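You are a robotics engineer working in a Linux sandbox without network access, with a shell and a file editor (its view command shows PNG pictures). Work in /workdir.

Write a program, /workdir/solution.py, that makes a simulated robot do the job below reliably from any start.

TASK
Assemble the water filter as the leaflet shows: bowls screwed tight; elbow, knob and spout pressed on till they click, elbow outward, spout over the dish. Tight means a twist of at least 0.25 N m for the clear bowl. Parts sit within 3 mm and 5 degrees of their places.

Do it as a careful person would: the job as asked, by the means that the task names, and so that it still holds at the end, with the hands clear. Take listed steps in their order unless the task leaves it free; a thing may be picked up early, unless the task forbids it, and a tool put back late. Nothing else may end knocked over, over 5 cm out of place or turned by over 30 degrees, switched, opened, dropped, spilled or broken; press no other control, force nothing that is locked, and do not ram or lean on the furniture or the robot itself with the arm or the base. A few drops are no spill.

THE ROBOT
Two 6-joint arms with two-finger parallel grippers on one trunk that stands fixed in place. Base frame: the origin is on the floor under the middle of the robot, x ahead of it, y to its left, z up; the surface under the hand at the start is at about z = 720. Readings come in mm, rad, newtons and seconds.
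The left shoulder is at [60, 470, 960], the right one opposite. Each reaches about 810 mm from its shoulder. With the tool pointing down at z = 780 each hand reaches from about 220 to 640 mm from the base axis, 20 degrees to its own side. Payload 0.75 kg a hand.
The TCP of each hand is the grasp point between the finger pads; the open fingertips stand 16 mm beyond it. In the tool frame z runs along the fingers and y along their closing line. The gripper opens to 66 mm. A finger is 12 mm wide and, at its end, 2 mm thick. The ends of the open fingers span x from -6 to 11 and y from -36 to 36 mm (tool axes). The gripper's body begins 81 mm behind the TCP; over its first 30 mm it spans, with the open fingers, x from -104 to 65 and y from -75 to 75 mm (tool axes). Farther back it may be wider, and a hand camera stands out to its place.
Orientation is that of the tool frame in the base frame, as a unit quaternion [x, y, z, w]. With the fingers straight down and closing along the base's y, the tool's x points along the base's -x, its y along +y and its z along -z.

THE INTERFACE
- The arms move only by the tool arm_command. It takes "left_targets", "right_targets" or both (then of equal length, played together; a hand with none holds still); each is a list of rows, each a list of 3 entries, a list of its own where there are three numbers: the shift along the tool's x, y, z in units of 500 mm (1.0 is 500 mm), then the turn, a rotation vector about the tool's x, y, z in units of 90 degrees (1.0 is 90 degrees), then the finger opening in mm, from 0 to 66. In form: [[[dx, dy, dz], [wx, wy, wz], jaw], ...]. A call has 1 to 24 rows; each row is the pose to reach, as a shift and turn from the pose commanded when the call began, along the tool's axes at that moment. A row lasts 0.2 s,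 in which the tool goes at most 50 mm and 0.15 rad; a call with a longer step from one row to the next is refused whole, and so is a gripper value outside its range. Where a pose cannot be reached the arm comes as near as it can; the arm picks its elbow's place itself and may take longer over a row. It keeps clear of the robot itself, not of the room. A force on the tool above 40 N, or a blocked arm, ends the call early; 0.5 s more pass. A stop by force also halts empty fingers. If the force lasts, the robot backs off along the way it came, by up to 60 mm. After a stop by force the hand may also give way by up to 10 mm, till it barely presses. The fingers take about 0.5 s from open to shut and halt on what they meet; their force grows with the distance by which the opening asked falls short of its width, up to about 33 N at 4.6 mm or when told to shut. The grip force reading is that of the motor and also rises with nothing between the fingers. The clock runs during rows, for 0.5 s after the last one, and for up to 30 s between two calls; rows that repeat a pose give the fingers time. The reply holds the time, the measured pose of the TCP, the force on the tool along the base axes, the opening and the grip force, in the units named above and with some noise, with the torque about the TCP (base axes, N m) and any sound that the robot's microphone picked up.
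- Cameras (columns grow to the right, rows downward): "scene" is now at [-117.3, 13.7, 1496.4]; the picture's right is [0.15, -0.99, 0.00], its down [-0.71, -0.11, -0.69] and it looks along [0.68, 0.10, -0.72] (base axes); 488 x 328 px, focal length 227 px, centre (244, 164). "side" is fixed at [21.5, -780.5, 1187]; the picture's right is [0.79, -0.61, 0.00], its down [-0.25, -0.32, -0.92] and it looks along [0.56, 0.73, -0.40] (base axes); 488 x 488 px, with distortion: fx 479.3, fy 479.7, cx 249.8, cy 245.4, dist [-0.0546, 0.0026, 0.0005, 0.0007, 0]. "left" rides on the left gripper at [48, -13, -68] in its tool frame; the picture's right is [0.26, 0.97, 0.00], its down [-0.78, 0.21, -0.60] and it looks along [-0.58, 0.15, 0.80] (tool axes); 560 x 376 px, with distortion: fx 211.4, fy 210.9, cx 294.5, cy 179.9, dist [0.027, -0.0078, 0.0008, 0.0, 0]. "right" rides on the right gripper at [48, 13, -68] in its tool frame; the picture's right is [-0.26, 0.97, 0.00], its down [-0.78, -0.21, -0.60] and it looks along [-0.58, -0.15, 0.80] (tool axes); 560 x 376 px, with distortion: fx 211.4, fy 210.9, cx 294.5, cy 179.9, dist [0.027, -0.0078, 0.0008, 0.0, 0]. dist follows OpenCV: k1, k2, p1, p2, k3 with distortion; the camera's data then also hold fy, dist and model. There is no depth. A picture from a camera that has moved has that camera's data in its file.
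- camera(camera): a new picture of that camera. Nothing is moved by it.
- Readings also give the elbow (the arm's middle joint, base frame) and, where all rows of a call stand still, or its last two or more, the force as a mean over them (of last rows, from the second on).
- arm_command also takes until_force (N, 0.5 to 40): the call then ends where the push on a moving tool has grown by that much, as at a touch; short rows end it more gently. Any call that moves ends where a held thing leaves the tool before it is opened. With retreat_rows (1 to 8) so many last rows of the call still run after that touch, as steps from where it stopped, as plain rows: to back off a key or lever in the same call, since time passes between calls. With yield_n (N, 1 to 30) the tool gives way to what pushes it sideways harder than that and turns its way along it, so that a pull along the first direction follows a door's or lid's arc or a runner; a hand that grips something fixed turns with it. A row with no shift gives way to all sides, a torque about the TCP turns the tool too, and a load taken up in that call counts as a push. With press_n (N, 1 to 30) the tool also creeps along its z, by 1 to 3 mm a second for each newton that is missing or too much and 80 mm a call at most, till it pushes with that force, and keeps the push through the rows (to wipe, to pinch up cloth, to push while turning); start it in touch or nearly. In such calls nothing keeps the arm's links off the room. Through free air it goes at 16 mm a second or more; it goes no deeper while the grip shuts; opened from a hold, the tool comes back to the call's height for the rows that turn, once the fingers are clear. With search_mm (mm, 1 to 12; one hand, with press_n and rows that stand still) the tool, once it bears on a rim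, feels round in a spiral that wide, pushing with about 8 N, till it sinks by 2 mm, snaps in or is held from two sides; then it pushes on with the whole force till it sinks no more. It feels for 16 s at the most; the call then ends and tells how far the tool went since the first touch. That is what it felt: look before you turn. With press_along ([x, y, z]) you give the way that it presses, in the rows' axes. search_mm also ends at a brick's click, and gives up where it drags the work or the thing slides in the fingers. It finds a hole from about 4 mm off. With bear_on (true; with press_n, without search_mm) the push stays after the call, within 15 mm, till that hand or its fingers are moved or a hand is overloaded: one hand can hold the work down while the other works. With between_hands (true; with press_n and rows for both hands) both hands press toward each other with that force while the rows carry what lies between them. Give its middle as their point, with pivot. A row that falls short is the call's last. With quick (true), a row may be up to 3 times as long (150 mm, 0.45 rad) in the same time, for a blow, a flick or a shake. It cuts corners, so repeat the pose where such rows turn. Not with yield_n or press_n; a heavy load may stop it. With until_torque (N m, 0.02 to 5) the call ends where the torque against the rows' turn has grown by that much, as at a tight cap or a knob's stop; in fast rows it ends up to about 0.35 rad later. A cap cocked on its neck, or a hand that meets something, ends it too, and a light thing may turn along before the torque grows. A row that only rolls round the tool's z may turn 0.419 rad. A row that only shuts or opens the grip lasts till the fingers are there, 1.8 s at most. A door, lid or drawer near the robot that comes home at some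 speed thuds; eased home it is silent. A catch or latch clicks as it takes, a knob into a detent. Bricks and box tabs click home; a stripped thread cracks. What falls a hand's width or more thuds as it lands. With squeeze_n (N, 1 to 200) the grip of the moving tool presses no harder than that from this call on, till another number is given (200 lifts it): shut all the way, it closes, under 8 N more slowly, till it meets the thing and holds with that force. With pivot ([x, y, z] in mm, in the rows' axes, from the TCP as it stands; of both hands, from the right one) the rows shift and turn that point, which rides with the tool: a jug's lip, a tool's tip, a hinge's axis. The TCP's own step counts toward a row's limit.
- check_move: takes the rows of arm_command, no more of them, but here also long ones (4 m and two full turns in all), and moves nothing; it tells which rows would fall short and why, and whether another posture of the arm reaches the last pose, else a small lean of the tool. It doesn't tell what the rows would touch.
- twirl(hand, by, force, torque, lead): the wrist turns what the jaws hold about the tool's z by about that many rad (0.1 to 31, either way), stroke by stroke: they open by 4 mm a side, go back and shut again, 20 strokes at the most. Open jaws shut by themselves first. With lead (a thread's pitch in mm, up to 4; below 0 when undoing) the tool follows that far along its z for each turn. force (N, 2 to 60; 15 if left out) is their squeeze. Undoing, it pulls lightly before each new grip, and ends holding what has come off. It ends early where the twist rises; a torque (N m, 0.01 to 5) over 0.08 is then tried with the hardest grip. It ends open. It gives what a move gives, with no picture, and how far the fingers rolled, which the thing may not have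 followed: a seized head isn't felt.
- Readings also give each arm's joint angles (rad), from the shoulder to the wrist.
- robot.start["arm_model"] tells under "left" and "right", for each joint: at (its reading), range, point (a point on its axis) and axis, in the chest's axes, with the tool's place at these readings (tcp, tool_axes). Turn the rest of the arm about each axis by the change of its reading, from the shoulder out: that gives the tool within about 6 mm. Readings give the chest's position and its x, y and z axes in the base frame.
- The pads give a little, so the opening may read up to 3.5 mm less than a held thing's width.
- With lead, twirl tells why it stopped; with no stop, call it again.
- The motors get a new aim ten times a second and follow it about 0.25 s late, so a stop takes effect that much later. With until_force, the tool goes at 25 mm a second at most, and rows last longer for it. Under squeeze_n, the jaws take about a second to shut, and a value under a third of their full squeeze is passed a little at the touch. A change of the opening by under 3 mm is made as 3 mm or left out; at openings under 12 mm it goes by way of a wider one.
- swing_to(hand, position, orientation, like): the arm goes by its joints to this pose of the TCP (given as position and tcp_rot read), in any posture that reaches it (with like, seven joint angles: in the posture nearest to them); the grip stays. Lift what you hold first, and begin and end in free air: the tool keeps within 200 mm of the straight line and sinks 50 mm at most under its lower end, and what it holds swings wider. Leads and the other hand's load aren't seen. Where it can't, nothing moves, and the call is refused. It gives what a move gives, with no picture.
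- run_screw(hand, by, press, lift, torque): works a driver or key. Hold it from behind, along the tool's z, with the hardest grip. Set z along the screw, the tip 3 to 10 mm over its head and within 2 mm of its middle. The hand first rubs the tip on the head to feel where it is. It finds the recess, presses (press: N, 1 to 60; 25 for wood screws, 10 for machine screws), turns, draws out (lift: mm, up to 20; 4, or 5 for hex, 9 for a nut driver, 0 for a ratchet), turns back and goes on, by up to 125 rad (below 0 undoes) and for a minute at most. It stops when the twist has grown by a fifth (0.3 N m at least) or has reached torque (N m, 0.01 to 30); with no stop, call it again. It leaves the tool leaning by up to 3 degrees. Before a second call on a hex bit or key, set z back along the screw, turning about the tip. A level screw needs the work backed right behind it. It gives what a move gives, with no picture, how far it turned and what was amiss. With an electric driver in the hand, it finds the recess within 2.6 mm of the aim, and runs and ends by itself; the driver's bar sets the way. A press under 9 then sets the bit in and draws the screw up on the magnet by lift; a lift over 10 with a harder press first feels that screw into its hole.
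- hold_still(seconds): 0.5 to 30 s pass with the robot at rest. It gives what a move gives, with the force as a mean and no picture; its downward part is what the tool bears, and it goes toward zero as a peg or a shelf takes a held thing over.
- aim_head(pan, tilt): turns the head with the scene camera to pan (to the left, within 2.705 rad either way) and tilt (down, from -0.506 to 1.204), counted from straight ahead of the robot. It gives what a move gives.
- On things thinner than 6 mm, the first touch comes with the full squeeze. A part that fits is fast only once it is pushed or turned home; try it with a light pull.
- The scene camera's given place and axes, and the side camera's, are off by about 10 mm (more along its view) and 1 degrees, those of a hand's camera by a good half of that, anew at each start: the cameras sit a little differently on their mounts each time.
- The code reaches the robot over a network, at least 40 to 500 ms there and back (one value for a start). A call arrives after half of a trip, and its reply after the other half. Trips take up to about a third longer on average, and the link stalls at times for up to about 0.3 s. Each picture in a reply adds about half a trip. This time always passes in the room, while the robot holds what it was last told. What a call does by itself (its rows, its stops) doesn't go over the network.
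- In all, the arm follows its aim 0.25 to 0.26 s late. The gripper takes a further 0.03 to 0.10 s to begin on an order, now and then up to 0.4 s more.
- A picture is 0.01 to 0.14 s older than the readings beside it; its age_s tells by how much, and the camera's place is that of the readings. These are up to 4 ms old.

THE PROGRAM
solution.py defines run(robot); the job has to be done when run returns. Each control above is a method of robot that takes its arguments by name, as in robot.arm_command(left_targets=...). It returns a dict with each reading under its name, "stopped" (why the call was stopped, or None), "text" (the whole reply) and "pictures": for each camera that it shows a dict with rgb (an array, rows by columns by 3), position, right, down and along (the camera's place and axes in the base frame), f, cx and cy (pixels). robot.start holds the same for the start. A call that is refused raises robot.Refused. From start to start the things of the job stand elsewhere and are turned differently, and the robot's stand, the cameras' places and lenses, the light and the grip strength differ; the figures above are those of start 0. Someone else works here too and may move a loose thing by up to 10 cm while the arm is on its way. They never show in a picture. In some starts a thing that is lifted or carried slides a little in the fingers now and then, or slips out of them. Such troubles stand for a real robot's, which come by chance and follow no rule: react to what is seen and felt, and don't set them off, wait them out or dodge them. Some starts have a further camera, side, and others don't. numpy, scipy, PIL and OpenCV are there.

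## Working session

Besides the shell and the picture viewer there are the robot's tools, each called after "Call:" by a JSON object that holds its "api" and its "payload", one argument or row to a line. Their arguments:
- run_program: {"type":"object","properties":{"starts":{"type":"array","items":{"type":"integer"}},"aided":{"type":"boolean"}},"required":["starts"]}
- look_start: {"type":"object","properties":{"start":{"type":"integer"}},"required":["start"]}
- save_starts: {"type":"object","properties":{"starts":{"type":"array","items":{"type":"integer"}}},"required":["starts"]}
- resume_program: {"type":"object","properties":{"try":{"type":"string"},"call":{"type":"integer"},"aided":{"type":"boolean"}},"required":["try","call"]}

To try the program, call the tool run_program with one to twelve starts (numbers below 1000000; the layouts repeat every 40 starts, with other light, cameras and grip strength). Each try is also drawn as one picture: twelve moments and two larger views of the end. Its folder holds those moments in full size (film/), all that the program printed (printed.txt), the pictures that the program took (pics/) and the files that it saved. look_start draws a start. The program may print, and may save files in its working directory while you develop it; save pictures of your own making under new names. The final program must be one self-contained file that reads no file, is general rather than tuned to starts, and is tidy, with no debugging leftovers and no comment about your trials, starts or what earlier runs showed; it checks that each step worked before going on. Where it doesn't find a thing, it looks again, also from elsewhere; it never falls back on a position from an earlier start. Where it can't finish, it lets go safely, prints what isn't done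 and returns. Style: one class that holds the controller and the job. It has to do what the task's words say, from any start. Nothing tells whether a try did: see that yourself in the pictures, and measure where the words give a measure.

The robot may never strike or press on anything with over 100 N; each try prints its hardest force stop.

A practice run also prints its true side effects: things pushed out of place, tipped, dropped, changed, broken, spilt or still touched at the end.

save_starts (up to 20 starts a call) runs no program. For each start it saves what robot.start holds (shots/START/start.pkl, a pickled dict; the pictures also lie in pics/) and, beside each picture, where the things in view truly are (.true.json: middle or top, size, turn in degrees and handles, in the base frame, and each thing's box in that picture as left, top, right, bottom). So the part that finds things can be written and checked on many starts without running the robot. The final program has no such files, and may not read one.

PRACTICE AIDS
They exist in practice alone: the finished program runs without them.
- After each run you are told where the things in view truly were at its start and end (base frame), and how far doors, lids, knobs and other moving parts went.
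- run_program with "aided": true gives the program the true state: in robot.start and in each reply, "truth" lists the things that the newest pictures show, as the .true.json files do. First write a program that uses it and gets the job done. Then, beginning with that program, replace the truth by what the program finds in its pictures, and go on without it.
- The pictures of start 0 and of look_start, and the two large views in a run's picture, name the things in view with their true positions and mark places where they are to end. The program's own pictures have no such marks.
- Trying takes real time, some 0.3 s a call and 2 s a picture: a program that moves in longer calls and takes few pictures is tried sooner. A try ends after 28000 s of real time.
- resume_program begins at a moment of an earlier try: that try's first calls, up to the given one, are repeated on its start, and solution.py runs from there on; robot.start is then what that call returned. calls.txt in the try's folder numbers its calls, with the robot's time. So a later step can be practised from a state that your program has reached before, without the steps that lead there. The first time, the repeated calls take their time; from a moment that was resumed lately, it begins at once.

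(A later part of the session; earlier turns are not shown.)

```bash
cd /workdir && cat dev/src/f_plan.py
```

```text
    # ------------------------------------------------------------ planning

    def obstacles(self, without=()):
        """The room and pose of all that stands about."""
        things = [(thing.kind.room, thing.pose) for thing in self.things
                  if thing.pose is not None and not any(thing is other for other in without)]
        return [(BASE.room, self.base), (BODY, np.eye(4))] + things

    @staticmethod
    def gaps(points, radii, obstacles):
        """The gap between each ball and the nearest obstacle, up to 30 mm."""
        gap = np.minimum(points[..., 2] - TABLE - radii, 30)
        radii, (x, y, z) = np.broadcast_to(radii, gap.shape), np.moveaxis(points, -1, 0).copy()
        reach = radii + 30
        for room, pose in obstacles:
            corners, pad = carry(pose, room.balls[:, :3]), room.balls[:, 3].max() + 2
            low, high = corners.min(0) - pad, corners.max(0) + pad
            near = (z - reach < high[2]) & (y + reach > low[1]) & (y - reach < high[1]) & (x + reach > low[0]) & (x - reach < high[0])
            if near.any():
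                gap[near] = np.minimum(gap[near], distance(room, carry(inv(pose), points[near])) - radii[near])
        return gap

    def clearance(self, arm, q, balls, obstacles):
        """The least gap around the forearm and the balls that ride with the tool, for each posture."""
        frames = links(arm.root + arm.errors[:3], q + arm.errors[3:9])
        points = np.concatenate([carry(frames[-1], balls[:, :3]), carry(frames[2], np.outer((-50, -110, -170), Z))], -2)
        return self.gaps(points, np.r_[balls[:, 3], 40, 40, 40], obstacles).min(-1)

    def swept_balls(self, arm):
        balls = hand_balls(arm.side, min(arm.jaw, 66) if arm.load is None else arm.load.width)
        if arm.load is None:
            return balls
        load = arm.load.thing.kind.room.balls
        return np.r_[balls, np.c_[carry(arm.load.pose, load[:, :3]), load[:, 3]]]

    @staticmethod
    def body_gap(arm, q):
        """How much nearer to its body the robot would let the hand come, roughly."""
        x, y, z = np.moveaxis(carry(links(arm.root, q)[-1], BODY_GUARD[:, :3]), -1, 0)
        trunk = np.hypot(np.maximum(x - 152, 0), np.maximum(np.abs(z - 800) - 12, 0))
        shoulder = np.hypot(np.maximum(np.hypot(x - arm.root[0], y - arm.root[1]) - 55, 0), np.maximum(z - 1020, 0))
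        return (np.minimum(trunk, shoulder) - BODY_GUARD[:, 3]).min(-1)

    def strain(self, arm, q):
        """A cost that grows as a posture nears the arm's limits or the robot's body."""
        room, gap = np.minimum(q - LOW, HIGH - q), self.body_gap(arm, q)
        cost = 2 * (np.maximum(1 - room / [0.3, 0.2, 0.45, 0.4, 0.35, 0.8], 0) ** 2).sum(-1) + 0.03 * (q[..., 3] ** 2 + q[..., 5] ** 2)
        cost += 10 * np.maximum(0.75 - q[..., 2], 0) + 0.3 * np.maximum(15 - gap, 0)
        return np.where((room.min(-1) > 0) & (gap > -14), cost, np.inf)

    def route(self, arm, goal):
        """A fine path in joint space that keeps clear of everything, through random waypoints if need be.

        Away from its ends it stays above the loose parts, since any of them may have been moved.
        """
        ends, balls = np.array([self.joints(arm), goal]), self.swept_balls(arm)
        obstacles, lever = self.obstacles([arm.load.thing] if arm.load else []) + self.unseen, [600, 600, 500, 200, 280, 110]

        def room(q):
            height = (carry(self.tool(arm, q), balls[:, :3])[..., 2] - balls[:, 3]).min(-1) - TABLE
            return np.stack([self.clearance(arm, q, balls, obstacles), self.body_gap(arm, q), height], -1)

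        def is_free(q, widening):
            away = norm((q[..., None, :] - ends) * lever)[..., None]
            return (room(q) >= np.minimum((at_ends + away * widening).min(-2), [18, 18, 110])).all(-1)

        spread = self.random.uniform([-0.2, -0.6, -0.35, -0.2, -0.35, -0.2], [0.2, 0, 0.35, 0.2, 0.35, 0.2], (80, 6))
        share = np.clip(self.random.uniform(-0.7, 1.7, (80, 1)), 0, 1)
        nodes = ends[0] + share * (ends[1] - ends[0]) + spread * self.random.uniform(0.2, 1, (80, 1))
        rises = np.arange(1, 7)[:, None, None]
        raised = [ends + rises * [0, -0.08, 0, 0, 0.04, 0], self.solve(arm, shift(rises * 30 * Z) @ self.tool(arm, ends))]
        nodes = np.clip(np.r_[np.reshape(raised, (-1, 6)), nodes], LOW, HIGH)
        nodes, at_ends = np.r_[ends, [arm.home], nodes[(room(nodes) > [20, 20, 115]).all(1)]], room(ends) - [1, 1, 8]
        for widening in np.array([(0.1, 0.1, 0.45), (0.05, 0.05, 0.2), (0.02, 0.02, 0.05)]):
            lengths = norm((nodes[:, None] - nodes) * lever) + 60
            for detours in range(600):
                if detours == 40:
                    lengths *= [is_free((node + nodes) / 2, widening) for node in nodes]
                total, before = dijkstra(lengths, indices=1, return_predecessors=True)
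                if not np.isfinite(total[0]):
                    break
                stops = [0]
                while stops[-1] != 1:
                    stops.append(before[stops[-1]])
                legs = {leg: np.linspace(*nodes[list(leg)], int(lengths[leg] / 12)) for leg in zip(stops, stops[1:])}
                blocked = [leg for leg, path in legs.items() if not is_free(path, widening).all()]
                if not blocked:
                    return np.concatenate(list(legs.values()))
                for leg in blocked:
                    lengths[leg] = lengths[leg[::-1]] = 0
        raise Trouble('there is no free way for the arm')

    def travel(self, arm, goal):
        """Goes to a posture through free air, the other arm out of the way."""
        for other in self.arms:
            if other is not arm and norm(self.joints(other) - other.home) > 0.15:
                self.follow(other, self.route(other, other.home), afresh=not other.adrift)
                self.swing(other, other.home)
        self.follow(arm, self.route(arm, goal), 30 if arm.load else 42, afresh=not arm.adrift)

    def pose_costs(self, arm, T, width, rise, others):
        """What it costs to bring the open hand to each pose along its fingers, and to raise it from there."""
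        q = self.solve(arm, np.stack([T, T @ shift(-STAND_OFF / 2 * Z), T @ shift(-STAND_OFF * Z), shift(rise * Z) @ T]))
        cost = self.strain(arm, q).max(0) + np.where(np.abs(q - q[0]).max((0, -1)) > 1.0, np.inf, 0) + 0.6 * (1 + T[:, 2, 2])
        for stage in range(4):
            live = np.isfinite(cost)
            gap = self.clearance(arm, q[stage, live], hand_balls(arm.side, opening_for(width)), others)
            cost[live] += np.where(gap < 1.2, np.inf, (stage == 0) * 3 / np.maximum(gap, 1))
        return cost

    def handling_costs(self, arm, kind, poses, rise, others, hooked=False, any_yaw=False):
        """For each pose of a thing and each hold on it, a cost and the tool's pose. A round thing is held from its best side."""
        poses = poses[:, None, None] @ spin(2, AROUND if kind.symmetric or any_yaw else [0.0])
        T = poses @ spin(0, HOOK * hooked) @ kind.holds[:, None]
        cost = np.where(T[..., 2, 2] < 0.2, (self.self_collisions(arm, kind) + kind.penalties / 2)[:, None], np.inf)
        if hooked:
            cost += self.strain(arm, self.solve(arm, poses @ shift([0, 5, -6]) @ spin(0, 0.6 * HOOK) @ kind.holds[:, None])) / 2
        for width in np.unique(kind.widths):
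            live = np.argwhere(np.isfinite(cost) & (kind.widths[:, None] == width))
            for batch in (tuple(live[first:first + 3000].T) for first in range(0, len(live), 3000)):
                cost[batch] += self.pose_costs(arm, T[batch], width, rise, others)
        return cost.min(2), np.take_along_axis(T, cost.argmin(2)[..., None, None, None], 2)[:, :, 0]

    @staticmethod
    def self_collisions(arm, kind):
        """Infinite for the holds in which the open hand would touch the thing itself."""
        balls = np.array([hand_balls(arm.side, opening_for(width)) for width in kind.widths])
        gaps = [distance(kind.room, carry(kind.holds @ shift(-back * Z), balls[..., :3])) - balls[..., 3] for back in (0, 15, 30)]
        return np.where(np.min(gaps, (0, 2)) < 2, np.inf, 0)

    def stopovers(self, thing, others):
        """Poses in which a thing can be set down to be taken anew, at roomy places that both hands reach well."""
        kind = thing.kind
        places = block(np.arange(200, 700, 12.0), np.arange(-500, 500, 12.0), TABLE + 3)
        room = np.min([distance(other, carry(inv(pose), places)) for other, pose in others] + [inside(self.table, places) - 12], 0)
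        room[room < np.abs(kind.room.balls[:, 1]).max() + 16] = -np.inf
        away, sites = np.array([norm(places - arm.root) for arm in self.arms]), []
        own = np.abs(away[norm(thing.pose[:3, 3] - [arm.root for arm in self.arms]).argmin()] - 450)
        for cost in 4 * [away.max(0) - 3 * np.minimum(room, 60), own - 4 * np.minimum(room, 100), away.max(0) - 4 * np.minimum(room, 100)]:
            best = np.argmin(np.where(room > 0, cost, np.inf))
            if room[best] > 0:
                sites.append(places[best] - 3 * Z)
                room[norm(places - places[best]) < 70] = -np.inf
        poses = [np.zeros((0, 4, 4))]
        for rest in kind.rests[:2 if thing.name == 'spout' else 3]:
            upright = rest[2, 2] > 0.9
            if upright or abs(thing.pose[2, 2]) < 0.5 and (kind.symmetric or rest[2, 1] * thing.pose[2, 1] > 0):
                yaws = spin(2, [0.0] if upright and kind.symmetric else AROUND[::2])
                poses += [shift(site) @ yaws @ shift(-carry(rest, kind.middle) * [1, 1, 0]) @ rest for site in sites[:9 if len(yaws) > 1 and thing.name != 'spout' else None]]
        poses = np.concatenate(poses)
        points = carry(poses, kind.room.balls[:, :3])
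        free = (self.gaps(points + 20 * Z, 16, [(other, shift(20 * Z) @ pose) for other, pose in others]) > 0) & (inside(self.table, points) > 20)
        return poses[free.all(1)]

    def rack_places(self, ring):
        """The free places on the rack, where a ring can be set down to be taken anew."""
        taken = [other.pose[:3, 3] for other in self.named('ring') if other is not ring and other.pose is not None]
        poses = [rack.pose @ shift([0, y, 12]) for rack in self.named('rack') if rack.pose is not None for y in range(-90, 91, 20)]
        return np.reshape([pose for pose in poses if all(norm(pose[:3, 3] - place) > 64 for place in taken)], (-1, 4, 4))

    def plan(self, thing, seat, later=None, early=False):
        """The next move of a thing toward its seat: the arm, the hold, and where it is taken and put.

        later holds the obstacles as they will be at the thing's turn. An early move is made before they are there.
        Where there is no better way, the fingertips may graze what the thing lies on.
        """
        kind, now = thing.kind, self.obstacles([thing])
        later, balls, ring = later or now, kind.room.balls, thing.name == 'ring'

        def options(*task):
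            return [np.stack(part) for part in zip(*(self.handling_costs(arm, kind, *task) for arm in self.arms))]

        sunk = max(TABLE - (carry(thing.pose, balls[:, :3])[:, 2] - balls[:, 3]).min(), 0)
        for graze in (0, 2, 4):
            poses = np.array([shift((sunk + graze) * Z) @ thing.pose, shift(kind.drop * Z) @ self.base @ seat])
            take, take_at = options(poses[:1], self.lift_for(thing), now if early else later)
            take += graze
            if take.min() < 6:
                break
        for arm, tool in thing.tried:
            take[int(arm.side < 0)] += 3 * (norm(untwist(inv(tool) @ take_at[int(arm.side < 0), 0]) / [150, 150, 150, 1, 1, 1]) < 0.3)
        put, put_at = options(poses[1:], kind.rise - kind.drop, later, ring, thing.name == 'spout')
        put[..., (kind.widths < 15) & (thing.name == 'spout')] = np.inf
        for arm, cost in zip(self.arms, put):
            _, y, z = carry(inv(arm.mount) @ inv(kind.holds), np.zeros(3)).T
            cost += 4 * np.clip((np.abs(y) / np.maximum(z, 1) - 0.45) / 0.3, 0, 1)
        costs = first = np.concatenate([take, put + (np.inf if early else 0)], 1)
        if early or (take + put).min() > (12 if ring else REGRASP + 1.5):
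            poses = np.r_[poses, self.rack_places(thing) if ring else self.stopovers(thing, now + later if early else later)]
            costs = np.concatenate([take + np.inf, put, options(poses[2:], LIFT, later)[0] + 8 * ring], 1)
            via, via_at = options(shift(3 * Z) @ poses[2:], LIFT, now if early else later)
            first, put_at = np.concatenate([first, via], 1), np.concatenate([put_at, via_at], 1)
        legs = np.array([(take + first).min((0, 2))] + [(costs[:, i, None] + costs).min((0, 2)) for i in range(1, len(poses))]) + REGRASP
        total, before = dijkstra(np.where(np.isfinite(legs), legs, 0).T, indices=1, return_predecessors=True)
        if not np.isfinite(total[0]):
            return NS(cost=np.inf)
        to = before[0]
        side, hold = np.unravel_index((take[:, 0] + first[:, to]).argmin(), take[:, 0].shape)
        return NS(cost=total[0] - REGRASP, thing=thing, arm=self.arms[side], width=kind.widths[hold], seat=seat, grip=inv(poses[0]) @ take_at[side, 0, hold],
                  put=put_at[side, to - 1, hold], stopover=None if to == 1 else poses[to])

    def outlook(self, thing):
        """A part's seat, and the obstacles as they will be at its turn."""
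        turn = max(index for index, (name, _) in enumerate(STEPS) if name == thing.name)
        gone = [thing] + [other for name, _ in STEPS[:turn] for other in self.named(name)]
        return STEPS[turn][1], self.obstacles(gone) + [(KINDS[name].room, self.base @ seat) for name, seat in STEPS[:turn]]

    def next_move(self, things, seat):
        """The best move, if any, of one of these like parts toward a seat, or else of another part that is in their way.

        Rings go straight to their necks, so they are shared out among all the free ones.
        """
        name, first = things[0].name, things[0]
        if name in CANDLES and first.pose[2, 2] < 0.5:
            cost, first.pose = self.plan(first, seat).cost, first.pose @ END_FOR_END
            if self.plan(first, seat).cost > cost:
                first.pose = first.pose @ END_FOR_END
        moves = [self.plan(thing, seat) for thing in things]
        taken = [seat] + [thing.seat for thing in self.things]
        free = [neck for part, neck in STEPS if part == name == 'ring' and not any(neck is other for other in taken)]
        costs = [[move.cost for move in moves]] + [[min(self.plan(thing, neck).cost, 20) for thing in things] for neck in free]
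        order = min(permutations(range(len(things))), key=lambda order: sum(row[i] for row, i in zip(costs, order)))
        if np.isfinite(moves[order[0]].cost):
            return moves[order[0]]
        others = [other for other in self.things if other.name in MOVABLE - {name} and other.seat is None and other.pose is not None]
        for thing, other in product(things, others):
            if norm((other.pose - thing.pose)[:3, 3]) < 220 and np.isfinite(self.plan(thing, seat, self.obstacles([thing, other])).cost):
                move = self.plan(other, *self.outlook(other), early=True)
                if np.isfinite(move.cost):
                    return move
        return None

    def plan_shove(self, thing):
        """How the fingertips best push a thing along the table, toward where it is easier to take."""
        kind, others, middle = thing.kind, self.obstacles([thing]), carry(thing.pose, thing.kind.middle)
        axis = thing.pose[:3, 0 if abs(thing.pose[2, 2]) > 0.7 else 2]
        heading, length = mesh(np.arctan2(axis[1], axis[0]) + AROUND[::2], (40, 80, 120, 160, 200))
        ways = spin(2, heading)[:, :3, 0] * length[:, None]
        balls, ends = kind.room.balls, shift(ways) @ thing.pose
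        raised = shift(np.linspace(0, 1, 9)[:, None, None] * ways + 30 * Z) @ thing.pose
        gap = self.gaps(carry(raised, balls[:, :3]), balls[:, 3], [(room, shift(30 * Z) @ pose) for room, pose in others]).min(-1)
        free = (gap > np.minimum(gap[0] - 2, 2)).all(0) & (inside(self.table, carry(ends, balls[:, :3])) > 30).all(1)
        ways_up = [UPRIGHT, END_FOR_END] if thing.name in CANDLES and thing.pose[2, 2] < 0.5 else [UPRIGHT]
        take = np.min([self.handling_costs(arm, kind, shift(2 * Z) @ ends @ way_up, LIFT, others)[0].min(1)
                       for arm, way_up in product(self.arms, ways_up)], 0)
        worth = np.where(free, take + length / 60 + 2 * np.abs(np.sin(heading - heading[0])), np.inf)
        turns = pointing(np.zeros(3), *np.radians(mesh(range(0, 360, 30), range(0, 61, 15), range(0, 360, 45))))
        for way in (ways[index] for index in np.argsort(worth) if np.isfinite(worth[index])):
            behind = middle - np.arange(120)[:, None] * unit(way)
            tip = behind[np.flatnonzero(distance(kind.room, carry(inv(thing.pose), behind)) < 14).max(initial=0)]
            starts, options = shift([*tip[:2], np.clip(tip[2], TABLE + 7, TABLE + 19)]) @ turns @ shift(-TIP), []
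            for arm in self.arms:
                cost = self.pose_costs(arm, starts, 0, LIFT, self.obstacles())
                for length in np.arange(norm(way), 30, -20)[::-1]:
                    part = length * unit(way)
                    cost = np.maximum(cost, self.pose_costs(arm, shift(part) @ starts, 0, LIFT, others))
                    options.append(NS(cost=cost.min() + norm(way - part) / 20, thing=thing, arm=arm, way=part,
                                      start=starts[cost.argmin()]))
            shove = min(options, key=lambda option: option.cost)
            if shove.cost < 10:
                return shove
        return None

    def plan_turn(self, thing):
        """The arm, the hold and the yaws by which a part that stands on its peg is best turned toward its place."""
        kind, seat, moves = ON_PEG[thing.name], self.base @ thing.seat, []
        yaw = yaw_of(inv(seat) @ thing.pose)
        for end in [yaw] if kind.symmetric else [0, np.copysign(2 * np.pi, yaw)]:
            yaws = np.linspace(yaw, end, int(abs(yaw - end) / 0.2) + 2)
            to_do = np.where(yaws == end, 0, np.where(np.abs(yaws - yaw) > 0.4, REGRASP + 2 * np.abs(yaws - end), np.inf))
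            for arm in self.arms:
                cost, tools = self.handling_costs(arm, kind, seat @ spin(2, yaws), 10, self.obstacles([thing]))
                cost = np.maximum.accumulate(cost) + to_do[:, None] + abs(yaw - end) / 3 + 6 * thing.pressed * (kind.holds[:, 2, 3] > 90)
                last, hold = np.unravel_index(cost.argmin(), cost.shape)
                moves.append(NS(cost=cost.min(), thing=thing, arm=arm, width=kind.widths[hold], grip=inv(seat @ spin(2, yaw)) @ tools[0, hold],
                                yaws=yaws[:last + 1], arrives=yaws[last] == end))
        move = min(moves, key=lambda move: move.cost)
        if not np.isfinite(move.cost):
            raise Trouble(f'no hand can press the {thing.name} on')
        return move

    def lift_for(self, thing):
        """How far a thing has to go straight up to be clear."""
        return max(thing.kind.rise, LIFT) if distance(BASE.room, (inv(self.base) @ thing.pose)[:3, 3]) < 8 else LIFT

    def best_pose(self, poses, costs, opening, thing):
        """The arm and the one of these tool poses that are best for working on a thing from above."""
        options = []
        for arm in self.arms:
            q = self.solve(arm, shift(np.outer((0, LIFT), Z))[:, None] @ poses)
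            gap = self.clearance(arm, q, hand_balls(arm.side, opening), self.obstacles([thing])).min(0)
            options += zip(costs + self.strain(arm, q).max(0) + np.where(gap < 1, np.inf, 3 / np.maximum(gap, 1)), [arm] * len(poses), poses)
        cost, arm, pose = min(options, key=lambda option: option[0])
        if not np.isfinite(cost):
            raise Trouble(f'no hand can get at the {thing.name}')
        return arm, pose

    def stroke_for(self, bowl):
        """The arm and the tool's poses, seen from the seat, for a long stroke round a bowl with the hand as upright as can be."""
        tilts, options = np.radians(np.arange(-35, 36, 7)), []
        T = spin(2, -np.radians(np.arange(0, 500, 10))) @ (pointing(80 * Z, 0, tilts) @ shift(-8 * Z))[:, None]
        for arm in self.arms:
            q = self.solve(arm, shift(np.outer((0, 35), Z))[:, None, None] @ self.base @ bowl.seat @ T)
            gap = self.clearance(arm, q, hand_balls(arm.side, 66), self.obstacles([bowl])).min(0)
            cost = self.strain(arm, q).max(0) + 4 * np.abs(tilts)[:, None] + np.where(gap < 4, np.inf, 3 / np.maximum(gap, 1))
            for count in (14, 11, 8, 5):
                worst = np.lib.stride_tricks.sliding_window_view(cost, count, 1).max(-1) + 10 / count
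                tilt, first = np.unravel_index(worst.argmin(), worst.shape)
                options.append((worst.min(), arm, T[tilt, first:first + count]))
        cost, arm, stroke = min(options, key=lambda option: option[0])
        if not np.isfinite(cost):
            raise Trouble('no hand can turn the bowl')
        self.note('stroke', arm.name, cost, len(stroke), np.degrees(angle(stroke[0, :3, 2], -Z)))
        return arm, stroke
```

```bash
cd /workdir && cat dev/src/d_robot.py
```

```text
class Trouble(Exception):
    """A step did not work out."""


class OutOfReach(Trouble):
    """The arm came only as near as it could."""


class Blocked(Trouble):
    """The hand or its load met something unforeseen."""


class FilterAssembly:
    """The controller of the two arms and the job that they do."""

    def __init__(self, robot):
        self.robot, self.reply = robot, robot.start
        self.arms = [self.new_arm(name, side) for name, side in SIDES.items()]
        self.tables, self.sightings, self.base, self.things, self.unseen = {}, [], None, [], []
        self.table = self.last_arm = None
        self.random = np.random.default_rng(0)

    def new_arm(self, name, side):
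        arm = NS(name=name, side=side, root=np.array([60, 470 * side, 960.0]), errors=np.zeros(15), jaw=66.0, load=None,
                 home=np.array([0.15 * side, -0.25, 1.95, 0, 1.35, 0]), adrift=True, trend=np.zeros(6),
                 lag=LAG.copy(), lag_info=np.tile(np.diag([1, 10, 4, 100.0]), (6, 1, 1)))
        arm.mount = arm.given_mount = inv(self.read_pose(arm)) @ camera_pose(self.reply['pictures'][name])
        arm.aim = self.joints(arm)
        return arm

    # ------------------------------------------------------------ where the arms are

    def reading(self, arm, name):
        return np.array(self.reply[f'{arm.name}_{name}'], float)

    def read_pose(self, arm):
        return twist(np.r_[self.reading(arm, 'position'), Rotation.from_quat(self.reading(arm, 'tcp_rot')).as_rotvec()])

    def joints(self, arm):
        """The joint readings, from the tool's pose, which is read more finely than they are."""
        return joints_for(arm.root, self.read_pose(arm))

    def tool(self, arm, q=None, errors=None):
        """Where the tool truly is at these joint readings, or now."""
        q, errors = self.joints(arm) if q is None else q, arm.errors if errors is None else errors
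        return links(arm.root + errors[:3], q + errors[3:9])[-1] @ twist(errors[9:])

    def solve(self, arm, T):
        """The joint readings that truly give the tool poses T."""
        return joints_for(arm.root + arm.errors[:3], T @ inv(twist(arm.errors[9:]))) - arm.errors[3:9]

    # ------------------------------------------------------------ moving

    def swing(self, arm, q):
        """Goes to q through free air and thereby learns the commanded pose anew."""
        aim = q + dot(arm.lag, lag_terms(q, 0))
        T = links(arm.root, aim)[-1]
        with suppress(self.robot.Refused):
            self.reply = self.robot.swing_to(hand=arm.name, position=T[:3, 3].tolist(),
                                             orientation=Rotation.from_matrix(T[:3, :3]).as_quat().tolist())
            arm.aim, arm.adrift = aim, False

    def bearing(self, arm):
        """Where each joint stands in its band of friction, from -1 to 1."""
        if arm.adrift:
            return arm.trend
        q = self.joints(arm)
        middle, top = (dot(arm.lag, lag_terms(q, trend)) for trend in (0, 1))
        return np.clip((arm.aim - q - middle) / np.maximum(top - middle, 1e-3), -1, 1)

    def send(self, arm, aims, may_stop=False, **options):
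        """Commands these joint angles, one row each. Tells why the arm stopped, if it was meant to feel its way."""
        self.last_arm = arm
        T = links(arm.root, np.r_[[arm.aim], aims])[-1]
        steps = untwist(inv(T[:-1]) @ T[1:])
        parts = np.maximum(norm(steps[:, :3]) / 48, norm(steps[:, 3:]) / 0.14).astype(int) + 1
        aims = np.concatenate([np.linspace(a, b, n + 1)[1:] for a, b, n in zip([arm.aim, *aims], aims, parts)])
        for first in range(0, len(aims), 24):
            batch = aims[first:first + 24]
            steps = untwist(inv(links(arm.root, arm.aim)[-1]) @ links(arm.root, batch)[-1])
            rows = [[(step[:3] / 500).tolist(), (step[3:] / (np.pi / 2)).tolist(), float(arm.jaw)] for step in steps]
            self.reply = self.robot.arm_command(**{arm.name + '_targets': rows}, **options)
            arm.aim = batch[-1]
            if 'out of reach' in self.reply['text']:
                arm.aim, arm.adrift = self.joints(arm), True
                self.swing(arm, arm.aim)
                raise OutOfReach('the arm cannot go there')
            if self.reply['stopped']:
                arm.aim, arm.adrift = self.joints(arm), True
                if 'left the tool' in self.reply['stopped']:
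                    raise Trouble('the load has slipped out of the fingers')
                if not (may_stop or options):
                    raise Blocked(self.reply['stopped'])
                return self.reply['stopped']
        return None

    def follow(self, arm, path, pace=40.0, afresh=False, **options):
        """Follows a fine path of joint readings, easing in and out and making up for sag and friction.

        Afresh, the aims come from the model of the lag alone; else they go on from the last aim.
        """
        path = np.r_[[self.joints(arm)], path]
        T = links(arm.root, path)[-1]
        steps = untwist(inv(T[:-1]) @ T[1:])
        effort = np.max([norm(steps[:, :3]) / pace, norm(steps[:, 3:]) / 0.11, np.abs(np.diff(path, axis=0)).max(1) / 0.13], 0)
        effort = np.r_[0, np.cumsum(effort + 1e-9)]
        count = int(effort[-1] + 3) if effort[-1] > 0.5 else 1
        speed = np.minimum(3, np.minimum(np.arange(count + 1), count + 1 - np.arange(count + 1)))
        rows = np.stack([np.interp(np.cumsum(speed) / speed.sum() * effort[-1], effort, q) for q in path.T], 1)
        trends = [self.bearing(arm)]
        for step in np.diff(rows, axis=0):
            trends.append(np.clip(trends[-1] + step / 0.002, -1, 1))
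        terms, arm.trend = lag_terms(rows, np.array(trends)), trends[-1]
        aims = rows + dot(arm.lag, terms)
        fade = np.minimum(np.arange(count)[:, None] / 3, 1) if afresh else 0
        stopped = self.send(arm, aims[1:] + (arm.aim - aims[0]) * (1 - fade), **options)
        if afresh and count > 4 and not (stopped or arm.adrift):
            arm.lag_info += terms[-1][:, :, None] * terms[-1][:, None]
            gain = np.linalg.solve(arm.lag_info, terms[-1][..., None])[..., 0]
            arm.lag += gain * np.clip(rows[-1] - self.joints(arm), -0.01, 0.01)[:, None]
        return stopped

    def glide(self, arm, goal, pace=15.0, **options):
        """Moves the tool straight to a pose."""
        return self.follow(arm, self.line(arm, self.tool(arm), goal), pace, **options)

    def settle(self, arm, goal, point, axis, across=0.6):
        """Brings a point that rides with the tool to its place at the goal, most exactly across the axis.

        The big joints stick and slip, above all when they turn back, so small errors are left to the wrist.
        """
        weights = np.r_[np.diag([3.0, 3, 0.7]) @ frame(np.zeros(3), axis, axis[[1, 2, 0]] + 0.1)[:3, :3].T @ np.eye(3, 6),
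                        50 * np.eye(3, 6, 3)]

        def error(q):
            T = self.tool(arm, q)
            return np.concatenate([carry(goal, point) - carry(T, point), untwist(goal @ inv(T))[..., 3:]], -1)

        for attempt in range(6):
            q = self.joints(arm)
            miss, wanted = error(q), self.solve(arm, goal) - q
            free = np.abs(wanted) > np.where(wanted * self.bearing(arm) > 0, [4, 3, 6, 0, 0, 0], [8, 6, 12, 0, 0, 0]) * 1e-3
            there = norm(cross(miss[:3], axis)) < across * (1 + attempt / 5) and not free[:3].any()
            if there or norm(self.reading(arm, 'wrist_force')) > 14:
                break
            J = weights @ (miss - error(q + 1e-4 * np.eye(6))).T * 1e4 * free
            self.follow(arm, [q + 0.85 * np.linalg.solve(J.T @ J + 400 * np.eye(6), J.T @ weights @ miss)])
        self.note('settled', attempt, error(self.joints(arm)) * [1, 1, 1, 57, 57, 57])

    def arrive(self, arm, goal, point, way, across=0.6):
        """Comes to a pose along a way, stopping short at first so that no joint has to turn back."""
        self.glide(arm, shift(-3.5 * way) @ goal, 8)
        self.settle(arm, goal, point, way, across)

    def relax(self, arm):
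        """Aims at where the arm is, so that it stops pushing."""
        q = self.joints(arm)
        self.send(arm, np.tile(q + dot(arm.lag, lag_terms(q, 0)), (2, 1)))

    def press(self, arm, force, rows, aside=np.zeros(3), **options):
        """Pushes straight down with this force, moving aside meanwhile."""
        aims = joints_for(arm.root, shift(np.linspace(0 * aside, aside, rows)) @ links(arm.root, arm.aim)[-1])
        self.send(arm, aims, press_n=force, press_along=(-self.tool(arm)[2, :3]).tolist(), **options)
        arm.adrift = True

    def rock(self, arm, point):
        """Presses down while the hand rights itself about a point and leans back, which frees a load that is wedged on its peg."""
        tool, swing = self.tool(arm), np.radians(18 - np.abs(np.r_[-15:19:3, 18]))
        poses = links(arm.root, arm.aim)[-1] @ shift(point) @ spin(1, -np.sign(tool[2, 0]) * swing) @ shift(-point)
        self.send(arm, joints_for(arm.root, poses), press_n=6, press_along=(-tool[2, :3]).tolist())
        arm.adrift = True

    def push_till_click(self, arm, point):
        """Pushes straight down at a point of the tool, ever harder. Tells whether something clicked.

        Each joint's aim leads by what that joint gives, so that no sideways force builds up.
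        """
        start, top, lead = arm.aim, self.tool(arm)[2, 3], -GIVE * leverage(self.joints(arm), point)
        for force in (10, 18, 24, 29, 33, 35):
            more = np.clip(force - self.reading(arm, 'wrist_force')[2], 2, 10)
            stopped = self.send(arm, arm.aim + np.minimum(np.arange(1, 6) / 3, 1)[:, None] * more * lead, may_stop=True)
            clicked = any(sound in self.reply['text'] for sound in ('snap', 'click'))
            self.note('push', force, self.reading(arm, 'wrist_force'), self.tool(arm)[:3, 3], clicked, stopped)
            if clicked or stopped or self.tool(arm)[2, 3] < top - 14:
                break
        if not stopped:
            self.send(arm, np.linspace(arm.aim, start, 4)[1:])
        return clicked

    def twist_felt(self, arm):
        """The torque against a clockwise roll of the hand."""
        return -self.reading(arm, 'moment') @ self.read_pose(arm)[:3, 2]

    def line(self, arm, start, goal):
        """The joint readings along a straight way of the tool."""
        step = untwist(inv(start) @ goal)
        count = int(max(norm(step[:3]) / 6, norm(step[3:]) / 0.04)) + 1
        return self.solve(arm, start @ twist(np.linspace(0, 1, count + 1)[1:, None] * step))

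    def set_jaw(self, arm, opening, rows=1, **options):
        arm.jaw = opening
        self.send(arm, np.tile(arm.aim, (rows, 1)), **options)

    # ------------------------------------------------------------ looking

    def look(self, camera):
        """A new view from a hand or, with None, from the head."""
        name = camera.name if camera else 'scene'
        picture = self.robot.camera(camera=name)['pictures'][name]
        if name not in self.tables:
            self.tables[name] = table_colour(picture['rgb'])
        view = make_view(picture, self.tables[name])
        if camera:
            view.arm, view.width = camera, self.reading(camera, 'width')
            view.q = joints_for(camera.root, view.pose @ inv(camera.given_mount))
            view.tool = self.tool(camera, view.q)
            view.pose = view.tool @ camera.mount
            mask_fingers(view, camera.mount, view.width)
        return view

    def look_from(self, arm, q):
        """A view from this posture, or from as near to it as the arm comes."""
        with suppress(OutOfReach):
            self.travel(arm, q)
        return self.look(arm)

    def calibrate_mount(self, arm):
        """Finds the camera's true place on the hand from the outlines of the fingers."""
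        views = []
        for opening in (20, 42, 66):
            self.set_jaw(arm, opening, 3)
            views.append(self.look(arm))
            views[-1].free[:], views[-1].pose = 1, np.eye(4)
        forms, known, results = [finger_shape(view.width) for view in views], belief((5, 5, 10), 0.7), []
        for depth in (0, -14, 14):
            error = np.r_[0, 0, depth, 0, 0, 0.0]
            for reach in (45, 40, 30, 20, 14, 10, 6, 4, 3, 2):
                T, info, pull, hits = inv(arm.mount @ twist(error)), known, -known @ error, []
                for view, form in zip(views, forms):
                    edges = find_edges(view, form, T, reach)
                    miss, J = misses(view, edges, T)
                    slope = J[:, :3] @ T[:3, :3].T
                    J = -np.c_[slope, cross(carry(T, edges.points), slope)]
                    weighted = J.T * edges.weight / ((1 + (2 * miss / reach) ** 2) * (0.7 + 0.15 * reach)) ** 2
                    info, pull = info + weighted @ J, pull + weighted @ miss
                    hits += list((edges.weight > 0) & (np.abs(miss) < 1))
                error += np.linalg.solve(info, pull)
            results.append((np.mean(hits), error))
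        share, error = max(results, key=lambda result: result[0])
        self.note('mount', arm.name, share, error * [1, 1, 1, 100, 100, 100])
        if share > 0.6:
            arm.mount = arm.mount @ twist(error)
        return share > 0.6

    def sight_base(self, view, result):
        """Adds a sighting of the base and refits the errors of both arms and the base's place to all."""
        spread = 3 * np.linalg.inv(result.info + belief(50, 10)) + np.linalg.inv(belief(0.5, 0.12))
        self.sightings.append((view.arm.side, view.q, inv(view.arm.mount @ inv(view.pose) @ result.pose),
                               np.linalg.cholesky(np.linalg.inv(spread)).T))
        sides, q, seen, weights = map(np.array, zip(*self.sightings))

        def residuals(x):
            base, out = shift([x[0], x[1], TABLE]) @ spin(2, x[2]), np.zeros((len(q), 6))
            for arm, errors in zip(self.arms, x[3:].reshape(2, -1)):
                own = sides == arm.side
                if own.any():
                    out[own] = untwist(seen[own] @ inv(self.tool(arm, q[own], errors)) @ base)
            return dot(weights, out[:, None])

        x = np.r_[self.base[:2, 3], yaw_of(self.base), self.arms[0].errors, self.arms[1].errors]
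        known = np.diag(np.r_[0, 0, 0, ERROR_SPREAD ** -2, ERROR_SPREAD ** -2])
        for scale in (100, 5, 3):
            miss = residuals(x)
            J = np.stack([1e4 * (residuals(x + 1e-4 * e) - miss).ravel() for e in np.eye(len(x))], 1)
            weighted = J.T * np.repeat(1 / (1 + dot(miss, miss) / scale ** 2), 6)
            x = x - np.linalg.solve(weighted @ J + known, weighted @ miss.ravel() + known @ x)
        self.base = shift([x[0], x[1], TABLE]) @ spin(2, x[2])
        self.arms[0].errors, self.arms[1].errors = x[3:].reshape(2, -1)

    def spot_base(self, views):
        """Roughly where the base is."""
        for _, pose in best_of(match(chart(views), BASE, UPRIGHT, np.radians(np.arange(-30, 31, 3)), 1), 1):
            return pose
        raise Trouble('the base is nowhere to be seen')

    def calibrate_arm(self, arm):
        """Looks at the base from many postures, to learn how the arm's readings err."""
        targets = carry(self.base, block(0, np.arange(-90, 91, 10) + 40 * arm.side, DECK))
        good, tour = 0, self.viewpoints(arm, targets, 14)[::-1]
        while tour and good < 10:
            view = self.look_from(arm, tour.pop(int(np.argmin(norm(tour - self.joints(arm)))) if good else -1))
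            if good < 3:
                starts = [self.base @ shift([x, y, 0]) for x, y in zip(*mesh((0, -30, 30) if not good else 0, (0, -24, 24, -48, 48)))]
                result = max((fit([view], BASE.form, T, belief(15, 4), (24, 16, 10, 6, 4)) for T in starts), key=lambda r: r.count)
                result = fit([view], BASE.form, result.pose, belief(50, 10), (4, 3, 2))
            else:
                result = fit([view], BASE.form, self.base, belief(15, 4), (14, 8, 5, 3, 2))
            self.note('view', arm.name, result.share, result.count, untwist(inv(self.base) @ result.pose) * [1, 1, 1, 57, 57, 57])
            if result.share > 0.65 and result.count > 120:
                self.sight_base(view, result)
                good += 1
        if good < 5:
            raise Trouble(f'the {arm.name} camera does not make out the base')
        self.note('errors', arm.name, arm.errors * np.repeat([1, 57, 57, 1, 57], 3), self.base[:3, 3])

    def overview(self, arm, vary=0.0):
        """Views of this arm's half of the table from high above, from varied places if asked."""
        views, arm.jaw = [], 66.0
        for x, y, z, heading, tilt in LOOKOUTS:
            change = vary * self.random.uniform((-0.04, -0.06, 0, 0, -0.1, -0.5), (0.04, 0, 0, 0, 0.1, 0.5))
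            views.append(self.look_from(arm, self.solve(arm, pointing([x, y * arm.side, z], heading * arm.side, tilt)) + change))
        return views

    def calibrate(self):
        """Learns how the hands and their cameras truly lie. Returns views of the whole table."""
        self.sightings = []
        for arm in self.arms:
            self.swing(arm, arm.home)
        self.base = self.spot_base([self.look(None)])
        self.unseen = [(UNSEEN, self.base)]
        views = []
        for arm in self.arms:
            self.calibrate_mount(arm)
            self.calibrate_arm(arm)
            views += self.overview(arm)
        for view in views:
            view.pose = self.tool(view.arm, view.q) @ view.arm.mount
        return views

    def note(self, *words, **extra):
        pass
```

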